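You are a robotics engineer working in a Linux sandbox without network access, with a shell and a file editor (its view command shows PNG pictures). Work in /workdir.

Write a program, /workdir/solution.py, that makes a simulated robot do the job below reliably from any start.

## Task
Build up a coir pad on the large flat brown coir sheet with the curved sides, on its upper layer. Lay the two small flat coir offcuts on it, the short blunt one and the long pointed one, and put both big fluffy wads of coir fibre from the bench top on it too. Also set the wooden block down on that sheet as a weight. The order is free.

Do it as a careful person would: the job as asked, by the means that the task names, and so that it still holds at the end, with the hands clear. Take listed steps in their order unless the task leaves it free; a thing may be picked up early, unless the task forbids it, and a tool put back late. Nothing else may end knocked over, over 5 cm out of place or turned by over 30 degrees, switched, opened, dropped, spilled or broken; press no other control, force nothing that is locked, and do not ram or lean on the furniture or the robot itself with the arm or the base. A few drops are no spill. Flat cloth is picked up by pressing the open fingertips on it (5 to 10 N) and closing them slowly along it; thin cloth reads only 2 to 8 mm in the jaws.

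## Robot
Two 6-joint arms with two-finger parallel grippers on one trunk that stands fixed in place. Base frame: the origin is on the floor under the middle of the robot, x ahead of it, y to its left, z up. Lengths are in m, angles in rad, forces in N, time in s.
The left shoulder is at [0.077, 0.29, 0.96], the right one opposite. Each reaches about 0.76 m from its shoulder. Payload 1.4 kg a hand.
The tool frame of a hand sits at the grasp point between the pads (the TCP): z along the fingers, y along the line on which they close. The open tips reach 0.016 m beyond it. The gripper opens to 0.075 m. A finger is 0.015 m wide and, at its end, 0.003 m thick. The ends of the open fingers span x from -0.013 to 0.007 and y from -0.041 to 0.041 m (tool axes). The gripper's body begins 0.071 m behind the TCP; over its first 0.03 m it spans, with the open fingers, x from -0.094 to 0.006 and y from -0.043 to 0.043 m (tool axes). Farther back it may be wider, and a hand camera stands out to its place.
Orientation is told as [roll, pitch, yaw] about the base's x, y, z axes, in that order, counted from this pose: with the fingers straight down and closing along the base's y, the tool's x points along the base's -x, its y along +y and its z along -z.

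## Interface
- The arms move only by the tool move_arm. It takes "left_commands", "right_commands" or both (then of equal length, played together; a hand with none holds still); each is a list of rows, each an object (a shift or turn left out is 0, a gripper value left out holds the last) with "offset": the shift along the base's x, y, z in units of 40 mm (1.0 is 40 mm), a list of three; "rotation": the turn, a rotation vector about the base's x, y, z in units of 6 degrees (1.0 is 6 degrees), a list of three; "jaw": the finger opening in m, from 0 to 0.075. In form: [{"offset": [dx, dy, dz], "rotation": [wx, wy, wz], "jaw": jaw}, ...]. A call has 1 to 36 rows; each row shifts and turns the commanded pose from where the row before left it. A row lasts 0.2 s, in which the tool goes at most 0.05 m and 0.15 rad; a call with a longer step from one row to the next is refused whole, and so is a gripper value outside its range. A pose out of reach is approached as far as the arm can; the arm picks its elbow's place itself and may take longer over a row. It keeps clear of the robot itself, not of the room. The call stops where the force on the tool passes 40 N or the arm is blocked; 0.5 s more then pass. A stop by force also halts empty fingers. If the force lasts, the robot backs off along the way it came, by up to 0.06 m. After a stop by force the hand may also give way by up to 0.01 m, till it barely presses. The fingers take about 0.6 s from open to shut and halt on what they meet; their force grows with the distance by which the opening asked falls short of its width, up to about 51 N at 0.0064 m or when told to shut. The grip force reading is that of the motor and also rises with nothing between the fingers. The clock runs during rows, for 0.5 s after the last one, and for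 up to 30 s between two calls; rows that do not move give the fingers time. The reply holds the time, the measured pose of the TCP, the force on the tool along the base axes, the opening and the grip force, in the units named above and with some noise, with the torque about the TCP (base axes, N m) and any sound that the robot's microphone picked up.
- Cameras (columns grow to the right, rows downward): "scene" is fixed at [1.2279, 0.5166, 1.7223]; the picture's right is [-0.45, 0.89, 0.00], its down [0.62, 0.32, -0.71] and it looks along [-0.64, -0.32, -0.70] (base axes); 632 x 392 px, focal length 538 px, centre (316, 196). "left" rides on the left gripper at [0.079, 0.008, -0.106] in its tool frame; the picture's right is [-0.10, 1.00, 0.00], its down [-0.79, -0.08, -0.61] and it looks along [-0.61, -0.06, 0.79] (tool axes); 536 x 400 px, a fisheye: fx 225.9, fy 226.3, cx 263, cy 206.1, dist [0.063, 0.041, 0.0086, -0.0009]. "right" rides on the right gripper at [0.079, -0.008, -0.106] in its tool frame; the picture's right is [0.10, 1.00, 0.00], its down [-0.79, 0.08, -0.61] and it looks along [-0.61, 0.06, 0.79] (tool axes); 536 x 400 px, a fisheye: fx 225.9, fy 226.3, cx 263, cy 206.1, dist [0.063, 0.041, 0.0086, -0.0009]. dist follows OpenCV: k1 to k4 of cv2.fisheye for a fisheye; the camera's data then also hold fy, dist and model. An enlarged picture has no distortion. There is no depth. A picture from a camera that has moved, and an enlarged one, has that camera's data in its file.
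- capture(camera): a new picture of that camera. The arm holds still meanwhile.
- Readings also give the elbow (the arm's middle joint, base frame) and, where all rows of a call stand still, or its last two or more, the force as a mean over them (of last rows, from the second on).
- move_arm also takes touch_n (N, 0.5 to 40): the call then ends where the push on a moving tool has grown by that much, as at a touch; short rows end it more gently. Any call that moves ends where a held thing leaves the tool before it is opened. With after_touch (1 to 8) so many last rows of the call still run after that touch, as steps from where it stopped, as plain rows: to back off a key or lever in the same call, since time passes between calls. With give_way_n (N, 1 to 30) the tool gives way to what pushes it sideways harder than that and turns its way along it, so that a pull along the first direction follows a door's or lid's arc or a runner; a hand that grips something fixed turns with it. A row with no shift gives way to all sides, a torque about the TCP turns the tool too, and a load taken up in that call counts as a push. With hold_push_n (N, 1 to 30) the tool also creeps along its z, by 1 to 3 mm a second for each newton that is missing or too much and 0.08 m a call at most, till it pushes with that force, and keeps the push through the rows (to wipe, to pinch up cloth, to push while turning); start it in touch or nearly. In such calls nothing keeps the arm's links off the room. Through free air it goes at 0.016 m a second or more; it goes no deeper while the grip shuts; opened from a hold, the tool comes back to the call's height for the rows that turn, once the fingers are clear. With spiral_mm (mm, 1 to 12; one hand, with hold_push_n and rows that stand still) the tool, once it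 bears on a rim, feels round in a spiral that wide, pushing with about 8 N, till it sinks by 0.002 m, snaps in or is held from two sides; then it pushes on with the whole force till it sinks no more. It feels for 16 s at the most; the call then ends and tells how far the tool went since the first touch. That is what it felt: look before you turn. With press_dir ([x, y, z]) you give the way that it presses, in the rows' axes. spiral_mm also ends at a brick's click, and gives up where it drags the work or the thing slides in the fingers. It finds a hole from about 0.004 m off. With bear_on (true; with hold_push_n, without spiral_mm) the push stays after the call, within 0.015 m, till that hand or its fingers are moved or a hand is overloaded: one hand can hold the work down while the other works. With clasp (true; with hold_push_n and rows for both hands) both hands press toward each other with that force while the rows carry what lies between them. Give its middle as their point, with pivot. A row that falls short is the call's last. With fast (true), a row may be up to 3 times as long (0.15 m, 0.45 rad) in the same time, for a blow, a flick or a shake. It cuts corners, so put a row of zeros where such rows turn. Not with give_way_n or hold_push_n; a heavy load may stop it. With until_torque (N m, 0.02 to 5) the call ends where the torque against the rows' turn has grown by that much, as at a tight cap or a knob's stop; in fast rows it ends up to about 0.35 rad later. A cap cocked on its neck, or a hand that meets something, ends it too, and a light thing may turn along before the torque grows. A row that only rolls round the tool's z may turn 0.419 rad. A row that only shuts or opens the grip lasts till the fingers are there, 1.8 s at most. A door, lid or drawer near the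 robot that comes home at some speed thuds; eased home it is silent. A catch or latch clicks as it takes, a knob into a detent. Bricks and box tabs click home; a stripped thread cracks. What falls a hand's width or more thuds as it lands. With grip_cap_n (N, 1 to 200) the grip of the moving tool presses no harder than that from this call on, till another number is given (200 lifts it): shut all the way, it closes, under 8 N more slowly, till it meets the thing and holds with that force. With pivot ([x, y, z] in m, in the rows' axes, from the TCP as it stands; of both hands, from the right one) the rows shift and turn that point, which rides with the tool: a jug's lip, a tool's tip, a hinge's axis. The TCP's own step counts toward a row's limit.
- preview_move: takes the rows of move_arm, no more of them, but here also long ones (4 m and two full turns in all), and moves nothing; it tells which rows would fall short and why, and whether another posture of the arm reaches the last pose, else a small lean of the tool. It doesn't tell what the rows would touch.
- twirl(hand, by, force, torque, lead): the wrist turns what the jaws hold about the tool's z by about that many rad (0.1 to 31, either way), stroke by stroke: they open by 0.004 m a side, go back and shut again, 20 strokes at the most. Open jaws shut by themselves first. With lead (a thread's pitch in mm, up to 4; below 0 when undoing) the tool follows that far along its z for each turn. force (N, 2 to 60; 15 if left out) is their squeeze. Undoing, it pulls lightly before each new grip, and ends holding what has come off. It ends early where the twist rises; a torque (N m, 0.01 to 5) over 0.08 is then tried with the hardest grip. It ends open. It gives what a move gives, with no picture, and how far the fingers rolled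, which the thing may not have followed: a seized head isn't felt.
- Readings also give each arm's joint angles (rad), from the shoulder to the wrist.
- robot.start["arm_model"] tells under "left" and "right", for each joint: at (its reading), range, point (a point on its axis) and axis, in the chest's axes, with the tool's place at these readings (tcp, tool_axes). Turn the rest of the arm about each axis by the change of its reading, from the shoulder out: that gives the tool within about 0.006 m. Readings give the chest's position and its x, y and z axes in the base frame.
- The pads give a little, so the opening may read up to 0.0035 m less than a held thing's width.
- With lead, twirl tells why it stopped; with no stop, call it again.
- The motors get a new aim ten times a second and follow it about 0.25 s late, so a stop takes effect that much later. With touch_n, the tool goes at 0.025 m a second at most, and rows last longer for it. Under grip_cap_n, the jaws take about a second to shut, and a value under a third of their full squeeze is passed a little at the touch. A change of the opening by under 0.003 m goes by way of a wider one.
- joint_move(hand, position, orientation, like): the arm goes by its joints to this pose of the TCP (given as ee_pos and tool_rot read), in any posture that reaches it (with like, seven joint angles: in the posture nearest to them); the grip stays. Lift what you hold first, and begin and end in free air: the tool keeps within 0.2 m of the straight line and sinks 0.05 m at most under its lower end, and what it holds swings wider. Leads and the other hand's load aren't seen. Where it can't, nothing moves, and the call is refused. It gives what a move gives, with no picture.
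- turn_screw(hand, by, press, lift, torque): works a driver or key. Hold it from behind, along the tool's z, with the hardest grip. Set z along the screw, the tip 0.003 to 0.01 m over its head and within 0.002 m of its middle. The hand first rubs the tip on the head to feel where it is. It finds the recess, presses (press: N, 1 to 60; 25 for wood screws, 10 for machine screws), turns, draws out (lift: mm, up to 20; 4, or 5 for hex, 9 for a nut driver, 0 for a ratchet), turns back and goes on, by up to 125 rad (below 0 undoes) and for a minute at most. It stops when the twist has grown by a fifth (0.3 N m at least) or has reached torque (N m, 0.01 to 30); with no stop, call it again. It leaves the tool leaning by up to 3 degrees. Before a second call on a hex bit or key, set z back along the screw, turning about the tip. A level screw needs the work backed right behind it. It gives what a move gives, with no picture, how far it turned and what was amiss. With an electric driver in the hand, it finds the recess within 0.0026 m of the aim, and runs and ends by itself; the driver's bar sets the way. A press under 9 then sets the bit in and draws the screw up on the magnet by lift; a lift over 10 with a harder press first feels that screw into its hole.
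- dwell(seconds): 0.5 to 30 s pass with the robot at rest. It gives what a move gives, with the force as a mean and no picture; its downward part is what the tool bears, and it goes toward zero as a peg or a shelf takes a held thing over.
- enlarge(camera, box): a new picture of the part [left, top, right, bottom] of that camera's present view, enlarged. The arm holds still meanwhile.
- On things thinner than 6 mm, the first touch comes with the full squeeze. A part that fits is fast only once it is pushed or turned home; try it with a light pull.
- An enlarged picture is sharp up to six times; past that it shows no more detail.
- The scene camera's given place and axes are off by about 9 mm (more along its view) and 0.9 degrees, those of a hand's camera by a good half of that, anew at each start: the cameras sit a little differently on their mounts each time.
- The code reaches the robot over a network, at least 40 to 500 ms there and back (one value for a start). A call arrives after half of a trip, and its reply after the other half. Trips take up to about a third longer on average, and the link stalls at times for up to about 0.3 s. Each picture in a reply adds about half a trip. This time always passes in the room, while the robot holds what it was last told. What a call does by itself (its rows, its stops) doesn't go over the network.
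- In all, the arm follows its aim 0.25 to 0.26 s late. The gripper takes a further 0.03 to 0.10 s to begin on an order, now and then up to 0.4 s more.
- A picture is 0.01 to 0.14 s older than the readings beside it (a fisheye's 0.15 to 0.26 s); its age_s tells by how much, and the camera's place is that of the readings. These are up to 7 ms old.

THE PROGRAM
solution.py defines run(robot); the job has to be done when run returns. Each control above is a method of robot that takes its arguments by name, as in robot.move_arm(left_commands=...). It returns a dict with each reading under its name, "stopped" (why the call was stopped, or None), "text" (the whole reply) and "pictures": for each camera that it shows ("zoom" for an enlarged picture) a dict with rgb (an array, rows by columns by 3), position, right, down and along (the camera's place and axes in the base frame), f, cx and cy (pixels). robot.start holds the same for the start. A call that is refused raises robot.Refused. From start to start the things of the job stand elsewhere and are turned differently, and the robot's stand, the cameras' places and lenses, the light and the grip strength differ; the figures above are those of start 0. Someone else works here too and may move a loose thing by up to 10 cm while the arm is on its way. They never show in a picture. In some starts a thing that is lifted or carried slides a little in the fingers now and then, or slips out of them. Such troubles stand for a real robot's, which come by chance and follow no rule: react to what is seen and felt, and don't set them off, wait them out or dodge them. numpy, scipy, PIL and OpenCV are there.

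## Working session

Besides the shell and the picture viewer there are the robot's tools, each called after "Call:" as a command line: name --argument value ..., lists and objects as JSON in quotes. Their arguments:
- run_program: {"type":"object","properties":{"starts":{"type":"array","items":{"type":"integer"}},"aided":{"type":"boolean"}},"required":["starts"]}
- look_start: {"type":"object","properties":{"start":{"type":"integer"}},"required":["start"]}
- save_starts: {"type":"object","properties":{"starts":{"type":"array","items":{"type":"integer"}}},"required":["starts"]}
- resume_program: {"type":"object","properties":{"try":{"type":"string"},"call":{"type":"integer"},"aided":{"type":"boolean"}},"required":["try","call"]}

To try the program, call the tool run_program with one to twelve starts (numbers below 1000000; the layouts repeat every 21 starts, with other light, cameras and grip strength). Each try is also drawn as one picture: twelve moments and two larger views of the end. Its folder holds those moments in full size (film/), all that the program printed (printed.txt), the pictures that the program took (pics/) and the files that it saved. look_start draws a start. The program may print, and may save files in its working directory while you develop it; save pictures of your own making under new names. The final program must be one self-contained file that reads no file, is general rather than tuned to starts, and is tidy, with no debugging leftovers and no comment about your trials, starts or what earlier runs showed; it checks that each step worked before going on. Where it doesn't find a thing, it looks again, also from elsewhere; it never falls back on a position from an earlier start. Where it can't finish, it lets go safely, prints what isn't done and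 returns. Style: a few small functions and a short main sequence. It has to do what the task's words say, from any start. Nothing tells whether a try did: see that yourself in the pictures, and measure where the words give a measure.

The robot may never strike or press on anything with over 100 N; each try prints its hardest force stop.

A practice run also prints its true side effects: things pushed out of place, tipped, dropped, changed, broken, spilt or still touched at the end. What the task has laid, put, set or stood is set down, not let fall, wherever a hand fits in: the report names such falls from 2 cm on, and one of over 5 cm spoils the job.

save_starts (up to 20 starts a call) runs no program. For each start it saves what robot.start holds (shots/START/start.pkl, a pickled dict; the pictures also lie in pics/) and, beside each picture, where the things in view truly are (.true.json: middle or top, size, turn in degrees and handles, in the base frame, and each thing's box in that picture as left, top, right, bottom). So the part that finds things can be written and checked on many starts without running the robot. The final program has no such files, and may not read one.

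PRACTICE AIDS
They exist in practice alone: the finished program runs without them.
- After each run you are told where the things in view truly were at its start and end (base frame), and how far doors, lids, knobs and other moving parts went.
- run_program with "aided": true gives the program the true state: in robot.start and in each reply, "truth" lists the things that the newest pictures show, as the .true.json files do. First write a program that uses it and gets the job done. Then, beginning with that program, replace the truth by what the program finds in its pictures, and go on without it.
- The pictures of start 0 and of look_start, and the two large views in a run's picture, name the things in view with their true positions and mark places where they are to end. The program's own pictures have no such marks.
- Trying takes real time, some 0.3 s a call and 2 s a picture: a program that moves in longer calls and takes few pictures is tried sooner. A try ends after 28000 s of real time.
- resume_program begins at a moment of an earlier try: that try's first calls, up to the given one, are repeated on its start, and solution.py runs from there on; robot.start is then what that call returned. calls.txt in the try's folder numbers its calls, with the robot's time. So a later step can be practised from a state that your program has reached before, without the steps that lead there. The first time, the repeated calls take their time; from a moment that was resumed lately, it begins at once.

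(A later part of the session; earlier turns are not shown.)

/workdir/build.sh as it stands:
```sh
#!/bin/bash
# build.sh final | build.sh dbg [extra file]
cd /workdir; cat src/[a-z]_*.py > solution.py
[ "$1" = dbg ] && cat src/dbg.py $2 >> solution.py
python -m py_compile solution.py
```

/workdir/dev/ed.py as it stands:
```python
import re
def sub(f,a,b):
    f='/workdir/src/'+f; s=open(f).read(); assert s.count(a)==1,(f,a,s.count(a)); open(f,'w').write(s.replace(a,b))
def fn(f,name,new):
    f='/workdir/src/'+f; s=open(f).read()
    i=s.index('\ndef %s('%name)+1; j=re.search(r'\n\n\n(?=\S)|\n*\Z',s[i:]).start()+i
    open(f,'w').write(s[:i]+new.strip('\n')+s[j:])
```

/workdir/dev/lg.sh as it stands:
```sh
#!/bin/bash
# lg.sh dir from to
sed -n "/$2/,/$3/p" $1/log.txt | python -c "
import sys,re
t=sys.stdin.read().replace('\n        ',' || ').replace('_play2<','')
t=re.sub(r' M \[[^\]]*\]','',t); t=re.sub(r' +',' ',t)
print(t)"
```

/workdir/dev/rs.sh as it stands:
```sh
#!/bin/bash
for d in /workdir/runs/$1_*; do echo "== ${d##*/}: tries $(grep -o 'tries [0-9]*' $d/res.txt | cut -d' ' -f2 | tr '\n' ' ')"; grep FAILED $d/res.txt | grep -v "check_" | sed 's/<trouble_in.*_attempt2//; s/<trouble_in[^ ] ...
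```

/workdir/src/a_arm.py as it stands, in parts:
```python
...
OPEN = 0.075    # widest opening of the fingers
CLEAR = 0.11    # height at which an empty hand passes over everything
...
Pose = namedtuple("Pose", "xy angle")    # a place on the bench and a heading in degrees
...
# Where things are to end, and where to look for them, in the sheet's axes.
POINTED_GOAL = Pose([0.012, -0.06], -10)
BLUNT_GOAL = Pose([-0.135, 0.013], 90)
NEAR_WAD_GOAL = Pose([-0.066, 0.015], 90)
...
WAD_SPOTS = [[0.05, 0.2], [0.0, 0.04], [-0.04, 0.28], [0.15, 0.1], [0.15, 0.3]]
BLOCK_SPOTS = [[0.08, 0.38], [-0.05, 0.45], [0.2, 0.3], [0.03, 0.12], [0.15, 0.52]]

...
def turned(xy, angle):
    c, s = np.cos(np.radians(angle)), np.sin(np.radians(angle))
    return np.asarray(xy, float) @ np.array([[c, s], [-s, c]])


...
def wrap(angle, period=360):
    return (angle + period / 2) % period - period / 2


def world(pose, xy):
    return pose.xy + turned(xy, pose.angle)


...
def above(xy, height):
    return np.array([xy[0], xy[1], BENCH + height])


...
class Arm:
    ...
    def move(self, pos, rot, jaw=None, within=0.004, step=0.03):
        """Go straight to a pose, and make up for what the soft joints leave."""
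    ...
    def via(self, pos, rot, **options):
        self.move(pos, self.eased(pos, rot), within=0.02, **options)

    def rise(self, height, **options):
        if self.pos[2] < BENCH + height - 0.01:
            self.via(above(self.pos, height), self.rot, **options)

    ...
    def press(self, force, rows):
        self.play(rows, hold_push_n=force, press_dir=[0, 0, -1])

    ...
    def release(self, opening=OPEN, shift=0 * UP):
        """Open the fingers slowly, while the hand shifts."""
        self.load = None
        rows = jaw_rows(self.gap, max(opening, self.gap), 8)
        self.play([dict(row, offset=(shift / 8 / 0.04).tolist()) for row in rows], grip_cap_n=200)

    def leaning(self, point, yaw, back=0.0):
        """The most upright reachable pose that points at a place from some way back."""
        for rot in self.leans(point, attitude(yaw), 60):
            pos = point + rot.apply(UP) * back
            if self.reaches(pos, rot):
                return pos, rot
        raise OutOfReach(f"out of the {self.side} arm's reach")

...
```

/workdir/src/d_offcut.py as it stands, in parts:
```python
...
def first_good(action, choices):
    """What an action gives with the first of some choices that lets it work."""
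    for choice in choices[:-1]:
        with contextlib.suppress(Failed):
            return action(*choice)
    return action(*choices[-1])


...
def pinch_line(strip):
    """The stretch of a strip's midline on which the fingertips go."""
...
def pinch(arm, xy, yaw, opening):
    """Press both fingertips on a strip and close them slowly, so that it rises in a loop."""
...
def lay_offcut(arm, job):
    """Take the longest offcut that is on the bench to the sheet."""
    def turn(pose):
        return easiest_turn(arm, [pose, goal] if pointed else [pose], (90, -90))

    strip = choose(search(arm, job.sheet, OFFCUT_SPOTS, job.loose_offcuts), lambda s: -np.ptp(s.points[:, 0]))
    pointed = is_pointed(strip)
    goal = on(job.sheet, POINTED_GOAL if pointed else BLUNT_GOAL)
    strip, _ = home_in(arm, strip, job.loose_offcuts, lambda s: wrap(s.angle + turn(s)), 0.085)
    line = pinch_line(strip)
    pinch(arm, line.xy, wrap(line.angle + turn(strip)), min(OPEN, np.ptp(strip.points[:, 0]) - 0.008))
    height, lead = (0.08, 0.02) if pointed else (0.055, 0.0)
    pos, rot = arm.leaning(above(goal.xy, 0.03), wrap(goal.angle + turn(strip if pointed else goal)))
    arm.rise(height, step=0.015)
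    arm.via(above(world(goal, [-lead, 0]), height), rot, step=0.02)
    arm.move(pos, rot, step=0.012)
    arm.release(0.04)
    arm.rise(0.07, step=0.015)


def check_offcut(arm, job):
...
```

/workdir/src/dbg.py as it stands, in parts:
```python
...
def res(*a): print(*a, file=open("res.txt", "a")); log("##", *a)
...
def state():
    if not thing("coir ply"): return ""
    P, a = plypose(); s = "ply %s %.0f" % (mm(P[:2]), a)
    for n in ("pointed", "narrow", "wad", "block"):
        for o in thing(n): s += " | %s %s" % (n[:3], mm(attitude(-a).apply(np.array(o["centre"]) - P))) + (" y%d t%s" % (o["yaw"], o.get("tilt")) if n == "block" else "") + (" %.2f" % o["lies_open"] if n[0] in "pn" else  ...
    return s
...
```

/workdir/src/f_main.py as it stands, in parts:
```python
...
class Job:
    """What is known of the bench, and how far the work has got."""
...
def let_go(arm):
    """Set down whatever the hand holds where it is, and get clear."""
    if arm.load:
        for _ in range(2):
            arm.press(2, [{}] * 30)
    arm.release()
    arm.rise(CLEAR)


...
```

```bash
cd /workdir; for s in 60 63 59; do dev/lg.sh runs/030_start$s 'picture 10 ' 'picture 11 ' | sed -n '/## grip/,$p' | cut -c1-200 | sed 's/|| ply [^|]*//; s/ F \[[^]]*\]//' | head -10; done
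```

```text
## grip 0.0035 433,-243,769 [-75. 1. 1.]
r move<via<rise 3 t 118.0 422,-245,785 [-75.5 -1.7 0.8] g 0.0022 58.4 | narrow c 429,-239,761 low 751 
r move<via<rise 2 t 119.2 435,-245,805 [-75.5 0.5 0.8] g 0.0022 58.6 | narrow c 439,-237,777 low 755 
r move<via<lay_offcut 13 t 122.4 330,-10,815 [-1.9 0.1 -0.2] g 0.002 58.1 | narrow c 325,-4,785 low 764 
r move<lay_offcut<trouble_in 3 t 123.7 330,-9,784 [-1.2 0.1 -0.2] g 0.002 58.1 | narrow c 327,-1,760 low 753 
r move<lay_offcut<trouble_in 1 t 124.5 327,-9,780 [-1. 0.6 -0.1] g 0.002 58.0 | narrow c 326,-1,757 low 753 
## release 0.002 327,-9,780 [-1. 1. -0.]
r release<_release2<lay_offcut 8 t 131.8 326,-12,777 [-0.5 0.1 0.2] g 0.0404 0.0 | narrow c 322,0,758 low 753 
r move<via<rise 3 t 133.1 321,-16,809 [-0.5 -1.1 1.4] g 0.0404 0.0 | narrow c 316,-6,763 low 753 
r move<via<rise 2 t 134.1 323,-17,860 [-0.6 -1.1 1.4] g 0.0404 0.0 | narrow c 316,-6,763 low 753 
## grip 0.0019 483,-244,767 [-74. 0. 1.]
r move<via<rise 3 t 115.4 477,-244,782 [-73.7 -1.4 1.9] g 0.0019 50.4 | narrow c 481,-233,762 low 751 
r move<via<rise 2 t 116.5 483,-244,806 [-73.6 0.3 1.2] g 0.0019 51.0 | narrow c 485,-234,783 low 763 
r move<via<lay_offcut 13 t 119.9 383,-25,817 [-0.9 -0.1 -2.3] g 0.0019 50.8 | narrow c 373,-12,791 low 773 
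r move<lay_offcut<trouble_in 4 t 121.5 382,-21,782 [ 0.2 -0.4 -0.1] g 0.0019 51.5 | narrow c 371,-6,760 low 753 
## release 0.0019 382,-21,782 [ 0. -0. -0.]
r release<_release2<lay_offcut 8 t 124.2 382,-20,780 [ 0.6 -0.3 -0.3] g 0.04 0.0 | narrow c 368,-4,761 low 753 
r move<via<rise 3 t 125.6 379,-23,809 [ 0.7 -1.3 0.9] g 0.04 0.1 | narrow c 367,-5,761 low 753 
r move<via<rise 2 t 126.8 379,-23,859 [ 0.7 -1.3 0.9] g 0.04 0.2 | narrow c 367,-5,761 low 753 
r move<travel<look 15 t 130.6 467,-59,965 [ 89.1 -15.9 -6.3] g 0.075 0.1 | pointed 510,-73,765 low 753 
## grip 0.0031 379,-293,765 [-75. 1. 1.]
r move<via<rise 3 t 113.1 368,-294,790 [-75.2 -1.6 1.6] g 0.0031 37.5 | narrow c 370,-300,779 low 764 
r move<via<lay_offcut 13 t 116.3 282,-60,811 [-2.2 1. -0.7] g 0.0031 38.2 | narrow c 291,-66,799 low 782 
r move<lay_offcut<trouble_in 3 t 117.6 279,-55,780 [-0.6 -0.1 0.3] g 0.0031 38.3 | narrow c 288,-62,768 low 753 
## release 0.0031 279,-55,780 [-1. -0. 0.]
r release<_release2<lay_offcut 8 t 120.2 280,-55,779 [-0.4 -0. 0.3] g 0.0398 0.0 | narrow c 288,-61,763 low 753 
r move<via<rise 3 t 121.5 277,-57,815 [-0.2 -0.6 0.9] g 0.0398 0.0 | narrow c 288,-61,763 low 753 
r move<via<rise 2 t 122.6 278,-57,859 [-0.2 -0.6 0.9] g 0.0398 0.0 | narrow c 288,-61,763 low 753 
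r move<travel<look 13 t 125.8 405,-74,976 [90.2 -1.7 -2.3] g 0.0748 0.0 | pointed 403,-119,759 low 753 
picture 11 _picture2<look<view_sheet
```

```bash
cd /workdir/dev && python - <<'EOF'
from ed import *
sub('d_offcut.py','''    line = pinch_line(strip)
    pinch(arm, line.xy, wrap(line.angle + turn(strip)), min(OPEN, np.ptp(strip.points[:, 0]) - 0.008))
    height, lead = (0.08, 0.02) if pointed else (0.055, 0.0)
    pos, rot = arm.leaning(above(goal.xy, 0.03), wrap(goal.angle + turn(strip if pointed else goal)))
    arm.rise(height, step=0.015)
    arm.via(above(world(goal, [-lead, 0]), height), rot, step=0.02)
''','''    line, yaw = pinch_line(strip), wrap(goal.angle + turn(strip if pointed else goal))
    pos, rot = first_good(arm.leaning, [(above(xy, 0.03), yaw) for xy in np.linspace(goal.xy, job.sheet.xy)])
    pinch(arm, line.xy, wrap(line.angle + turn(strip)), min(OPEN, np.ptp(strip.points[:, 0]) - 0.008))
    height, lead = (0.08, 0.02) if pointed else (0.055, 0.0)
    arm.rise(height, step=0.015)
    arm.via(above(pos[:2] - turned([lead, 0], goal.angle), height), rot, step=0.02)
''')
sub('f_main.py','''    arm.release()
    arm.rise(CLEAR)
''','''    if arm.gap > 0.0008:
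        arm.release()
    arm.rise(CLEAR, step=0.015)
''')
sub('a_arm.py','BLOCK_SPOTS = [[0.08, 0.38], [-0.05, 0.45],','BLOCK_SPOTS = [[0.08, 0.42], [-0.05, 0.45],')
EOF
cat > x6.py <<'EOF'

SKIP += ["wad", "block", "pad"]
_lay = lay_offcut
def lay_offcut(arm, job):
    keep = {}
    rel = arm.release
    def r2(*a): keep["p"] = arm.pos.copy(), arm.rot; rel(*a)
    arm.release = r2
    try: _lay(arm, job)
    finally: del arm.release
    res("before pat", state())
    pos, rot = keep["p"]
    arm.move(above(pos, 0.06), rot, jaw=0.008)
    arm.move(above(pos, 0.03), rot, step=0.01)
    arm.press(4, [{}] * 12)
    res("pressed", state())
    arm.reading = arm.robot.dwell(seconds=3)
    arm.rise(0.07, step=0.01)
    res("after pat", state())
_work = Job.work
Job.work = lambda self, arm, tasks: _work(self, arm, tasks) if arm.side == "right" else None
EOF
cd .. && ./build.sh dbg dev/x6.py
```

```text
(no output)
```

Call:
run_program --starts '[58,59]' --aided true

```text
start 58: the program ran to its end; ended at 247 s after 136 calls; force stops 0; side effects: none; picture: runs/034_start58/film.png
truly, at the start (base frame, m): narrow coir offcut middle [0.38, -0.3, 0.751], its own corners [[0.338, -0.296, 0.751], [0.35, -0.327, 0.751], [0.418, -0.303, 0.751], [0.414, -0.276, 0.751]], 100% lying open; pale coir ply middle [0.415, -0.079, 0.752], its own corners [[0.246, -0.015, 0.752], [0.249, -0.114, 0.752], [0.582, -0.176, 0.752], [0.587, 0.007, 0.752]], 100% lying open; pointed coir offcut middle [0.267, -0.232, 0.751], its own corners [[0.189, -0.234, 0.751], [0.189, -0.24, 0.751], [0.347, -0.233, 0.751], [0.342, -0.204, 0.751]], 100% lying open; coir wad middle [0.383, 0.113, 0.77]; coir wad middle [0.551, 0.132, 0.763]; wooden pressing block middle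 [0.466, 0.346, 0.77], turned -60.0 degrees; long coir sheet middle [0.425, -0.079, 0.751], its own corners [[0.226, -0.014, 0.751], [0.228, -0.114, 0.751], [0.622, -0.176, 0.751], [0.629, 0.004, 0.751]], 100% lying open; sponge middle [0.7, -0.117, 0.766]
truly, at the end (base frame, m): narrow coir offcut middle [0.283, -0.076, 0.757], its own corners [[0.268, -0.112, 0.753], [0.301, -0.108, 0.754], [0.295, -0.043, 0.755], [0.268, -0.04, 0.755]], 100% lying open; pale coir ply middle [0.414, -0.079, 0.752], its own corners [[0.245, -0.016, 0.752], [0.248, -0.115, 0.752], [0.581, -0.177, 0.752], [0.587, 0.007, 0.752]], 100% lying open; pointed coir offcut middle [0.395, -0.123, 0.758], its own corners [[0.328, -0.091, 0.755], [0.325, -0.095, 0.755], [0.459, -0.158, 0.757], [0.468, -0.13, 0.755]], 100% lying open; coir wad middle [0.383, 0.113, 0.77]; coir wad middle [0.551, 0.132, 0.763]; wooden pressing block middle [0.466, 0.346, 0.77], turned -60.0 degrees; stapler arm middle [0.345, 0.548, 0.788], turned to -0.0 degrees (shut 0.0, open 5.0); black stapler middle [0.345, 0.55, 0.77], turned -82.0 degrees; plywood glue board middle [0.52, 0.535, 0.754], turned -90.0 degrees; wooden stirring stick middle [0.51, 0.635, 0.753], turned 2.0 degrees; long coir sheet middle [0.424, -0.079, 0.751], its own corners [[0.226, -0.015, 0.751], [0.227, -0.115, 0.751], [0.621, -0.177, 0.751], [0.628, 0.004, 0.751]], 100% lying open; kitchen scale middle [0.43, 0.76, 0.759], turned 90.0 degrees
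truly, parts that move: stapler arm turns from 0 (shut) to 5 (open) degrees: -0 at the start, -0 to -0 on the way, -0 at the end

start 59: the program ran to its end; ended at 172 s after 103 calls; force stops 0; side effects: none; picture: runs/034_start59/film.png
truly, at the start (base frame, m): narrow coir offcut middle [0.38, -0.3, 0.751], its own corners [[0.338, -0.296, 0.751], [0.35, -0.327, 0.751], [0.418, -0.303, 0.751], [0.414, -0.276, 0.751]], 100% lying open; pale coir ply middle [0.415, -0.079, 0.752], its own corners [[0.246, -0.015, 0.752], [0.249, -0.114, 0.752], [0.582, -0.176, 0.752], [0.587, 0.007, 0.752]], 100% lying open; pointed coir offcut middle [0.267, -0.232, 0.751], its own corners [[0.189, -0.234, 0.751], [0.189, -0.24, 0.751], [0.347, -0.233, 0.751], [0.342, -0.204, 0.751]], 100% lying open; coir wad middle [0.383, 0.113, 0.77]; coir wad middle [0.551, 0.132, 0.763]; wooden pressing block middle [0.534, 0.305, 0.77], turned -136.0 degrees; long coir sheet middle [0.425, -0.079, 0.751], its own corners [[0.226, -0.014, 0.751], [0.228, -0.114, 0.751], [0.622, -0.176, 0.751], [0.629, 0.004, 0.751]], 100% lying open; stapler arm middle [0.345, 0.548, 0.788], turned to -0.0 degrees (shut 0.0, open 5.0); black stapler middle [0.345, 0.55, 0.77], turned -82.0 degrees; plywood glue board middle [0.52, 0.535, 0.754], turned -90.0 degrees
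truly, at the end (base frame, m): narrow coir offcut middle [0.283, -0.064, 0.757], its own corners [[0.27, -0.102, 0.755], [0.303, -0.095, 0.754], [0.294, -0.031, 0.755], [0.267, -0.029, 0.757]], 100% lying open; pale coir ply middle [0.414, -0.08, 0.752], its own corners [[0.245, -0.015, 0.752], [0.247, -0.114, 0.752], [0.58, -0.178, 0.752], [0.587, 0.005, 0.752]], 100% lying open; pointed coir offcut middle [0.388, -0.126, 0.758], its own corners [[0.319, -0.097, 0.756], [0.316, -0.102, 0.757], [0.454, -0.158, 0.754], [0.461, -0.129, 0.753]], 100% lying open; coir wad middle [0.383, 0.113, 0.77]; coir wad middle [0.551, 0.132, 0.763]; wooden pressing block middle [0.534, 0.305, 0.77], turned -136.0 degrees; stapler arm middle [0.345, 0.548, 0.788], turned to -0.0 degrees (shut 0.0, open 5.0); black stapler middle [0.345, 0.55, 0.77], turned -82.0 degrees; plywood glue board middle [0.52, 0.535, 0.754], turned -90.0 degrees; wooden stirring stick middle [0.51, 0.635, 0.753], turned 2.0 degrees; long coir sheet middle [0.424, -0.08, 0.751], its own corners [[0.225, -0.014, 0.751], [0.226, -0.114, 0.751], [0.62, -0.179, 0.751], [0.628, 0.002, 0.751]], 100% lying open; kitchen scale middle [0.43, 0.76, 0.759], turned 90.0 degrees
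truly, parts that move: stapler arm turns from 0 (shut) to 5 (open) degrees: -0 at the start, -0 to -0 on the way, -0 at the end
```

```bash
cd /workdir; cut -d'|' -f1-3 runs/031_*/res.txt | cut -c1-130
```

```text
cut: 'runs/031_*/res.txt': No such file or directory
```

```bash
cd /workdir; cut -d'|' -f1-3 runs/034_*/res.txt | sed 's/<trouble_in[^ ]*//' | cut -c1-130;  dev/lg.sh runs/034_start59 'before pat' 'after pat' | cut -c1-190
```

```text
   calib right mount -2,4,0 sag [ 0.7  3.1 -2.2] lift -6
   grip 0.003 302,-230,764 [103.  -0.   1.]
   release 0.003 421,-128,782 [79. -0.  1.]
before pat ply 415,-79 0 | poi -10,-39,6 1.00 | nar -35,-221,-1 1.00 
pressed ply 415,-79 0 | poi -11,-42,15 1.00 | nar -35,-221,-1 1.00 
after pat ply 415,-79 -0 | poi -20,-44,6 1.00 | nar -35,-221,-1 1.00 
lay_offcut1 tries 1 t 98.0 p8 ply 415,-79 -0 | poi -20,-44,6 1.00 | nar -35,-221,-1 1.00 
   FAILED p10 leaning<first_good<lay_offcut<lay_offcut out of the right arm's reach
   grip 0.0019 382,-295,761 [-74.   0.   2.]
   FAILED p10 check<move<via<rise<lay_offcut it is not in the fingers
   FAILED p11 check_offcut it is not to be seen on the sheet
   FAILED p13 leaning<first_good<lay_offcut<lay_offcut out of the right arm's reach
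   FAILED p13 leaning<first_good<lay_offcut<lay_offcut out of the right arm's reach
   grip 0.0038 381,-272,760 [-40.  -1.   1.]
   release 0.003 280,-54,780 [-1. -0.  0.]
before pat ply 415,-79 -0 | poi -20,-44,6 1.00 | nar -126,12,13 0.78 
pressed ply 415,-79 -0 | poi -20,-44,6 1.00 | nar -127,8,3 1.00 
after pat ply 414,-79 0 | poi -19,-44,6 1.00 | nar -131,3,5 1.00 
lay_offcut2 tries 2 t 243.6 p16 ply 414,-79 0 | poi -19,-44,6 1.00 | nar -131,3,5 1.00 
   calib right mount 2,-1,-6 sag [-0.1  0.6 -1.8] lift -1
   grip 0.0031 303,-232,766 [102.  -0.   1.]
   release 0.0029 425,-133,779 [79.  0.  0.]
before pat ply 415,-79 0 | poi -14,-42,7 1.00 | nar -35,-221,-1 1.00 
pressed ply 415,-79 0 | poi -18,-45,14 1.00 | nar -35,-221,-1 1.00 
after pat ply 414,-80 -0 | poi -26,-46,6 1.00 | nar -33,-220,-1 1.00 
lay_offcut1 tries 1 t 93.2 p8 ply 414,-80 -0 | poi -26,-46,6 1.00 | nar -33,-220,-1 1.00 
   grip 0.0031 384,-292,765 [-75.   2.   2.]
   release 0.0031 280,-55,782 [-2.  0. -0.]
before pat ply 414,-80 -0 | poi -26,-46,6 1.00 | nar -126,19,10 0.85 
pressed ply 414,-80 -0 | poi -26,-46,6 1.00 | nar -128,18,4 1.00 
after pat ply 414,-80 -0 | poi -26,-46,6 1.00 | nar -131,15,5 1.00 
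lay_offcut2 tries 1 t 168.3 p13 ply 414,-80 -0 | poi -26,-46,6 1.00 | nar -131,15,5 1.00 
## before pat ply 415,-79 0 | poi -14,-42,7 1.00 | nar -35,-221,-1 1.00 | wad -32,192,18 | wad 136,211,11 | blo 119,384,18 y-136 t0
r move<lay_offcut<trouble_in 1 t 77.0 426,-132,812 [78.7 0.5 0.4] F [1.7, 1.4, -1.4] g 0.0077 0.0 || ply 415,-79 0 | pointed 401,-121,759 low 753 
r move<lay_offcut<trouble_in 4 t 78.5 429,-130,789 [78.7 -0.9 -0.7] F [-0.1, 0.5, 1.1] g 0.0077 0.0 || ply 415,-79 0 | pointed 400,-121,758 low 753 
r move<lay_offcut<trouble_in 2 t 79.5 424,-132,781 [78.8 0.2 0.1] F [-1.0, -0.2, 1.6] g 0.0077 0.1 || ply 415,-79 0 | pointed 395,-122,761 low 756 
r press<lay_offcut<trouble_in 12 t 82.6 425,-133,768 [78.8 0.4 0.2] F [-1.9, 0.0, 5.4] g 0.0077 0.1 || ply 415,-79 0 | pointed 397,-124,766 low 767 
## pressed ply 415,-79 0 | poi -18,-45,14 1.00 | nar -35,-221,-1 1.00 | wad -32,192,18 | wad 136,211,11 | blo 119,384,18 y-136 t0
r move<via<rise 6 t 88.1 420,-136,798 [79. 1.8 1.3] F [-3.4, -2.4, -2.3] g 0.0077 0.0 || ply 414,-80 -0 | pointed 388,-126,758 low 753 
r move<via<rise 3 t 89.3 424,-132,819 [78.9 0.5 0.3] F [0.1, -0.2, -3.6] g 0.0077 0.0 || ply 414,-80 -0 | pointed 388,-126,758 low 753 
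## after pat ply 414,-80 -0 | poi -26,-46,6 1.00 | nar -33,-220,-1 1.00 | wad -32,193,18 | wad 136,213,11 | blo 118,386,18 y-136 t0
## before pat ply 414,-80 -0 | poi -26,-46,6 1.00 | nar -126,19,10 0.85 | wad -32,193,18 | wad 136,213,11 | blo 118,386,18 y-136 t0
r move<lay_offcut<trouble_in 1 t 145.7 282,-54,813 [-1.5 0.3 -0.5] F [2.8, 1.9, 0.0] g 0.0077 0.1 || ply 414,-80 -0 | narrow c 288,-60,762 low 753 
r move<lay_offcut<trouble_in 4 t 147.1 282,-52,786 [-1.5 0.9 -1.1] F [0.2, 1.1, 1.3] g 0.0077 0.1 || ply 414,-80 -0 | narrow c 288,-59,759 low 753 
r move<lay_offcut<trouble_in 1 t 148.0 279,-55,780 [-1.4 0.2 -0.4] F [0.2, 1.0, 2.4] g 0.0077 0.1 || ply 414,-80 -0 | narrow c 287,-61,757 low 754 
r press<lay_offcut<trouble_in 12 t 151.0 279,-54,768 [-1.4 0.1 -0.3] F [0.3, 0.3, 6.3] g 0.0079 0.6 || ply 414,-80 -0 | narrow c 286,-61,756 low 760 
## pressed ply 414,-80 -0 | poi -26,-46,6 1.00 | nar -128,18,4 1.00 | wad -32,193,18 | wad 136,213,11 | blo 118,386,18 y-136 t0
r move<via<rise 6 t 156.6 276,-60,803 [-1.6 -0.9 0.9] F [-1.1, -0.1, -3.5] g 0.0077 0.0 || ply 414,-80 -0 | narrow c 283,-64,757 low 754 
## after pat ply 414,-80 -0 | poi -26,-46,6 1.00 | nar -131,15,5 1.00 | wad -32,193,18 | wad 136,213,11 | blo 118,386,18 y-136 t0
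```

```bash
cd /workdir/dev && python - <<'EOF'
from ed import *
sub('d_offcut.py','''def lay_offcut(arm, job):''','''def pat(arm, xy, rot):
    """Press out the crease that a pinch leaves."""
    arm.move(above(xy, 0.06), rot, jaw=0.008, within=0.008)
    arm.move(above(xy, 0.03), rot, step=0.01)
    arm.press(4, [{}] * 16)
    arm.rise(0.07, step=0.01)


def lay_offcut(arm, job):''')
sub('d_offcut.py','''    arm.rise(0.07, step=0.015)
''','''    arm.rise(0.07, step=0.015)
    pat(arm, pos, rot)
''')
sub('a_arm.py','Pose([0.012, -0.06], -10)','Pose([0.018, -0.06], -10)')
sub('a_arm.py','Pose([-0.135, 0.013], 90)','Pose([-0.13, 0.015], 90)')
EOF
cd .. && ./build.sh dbg
```

```text
(no output)
```

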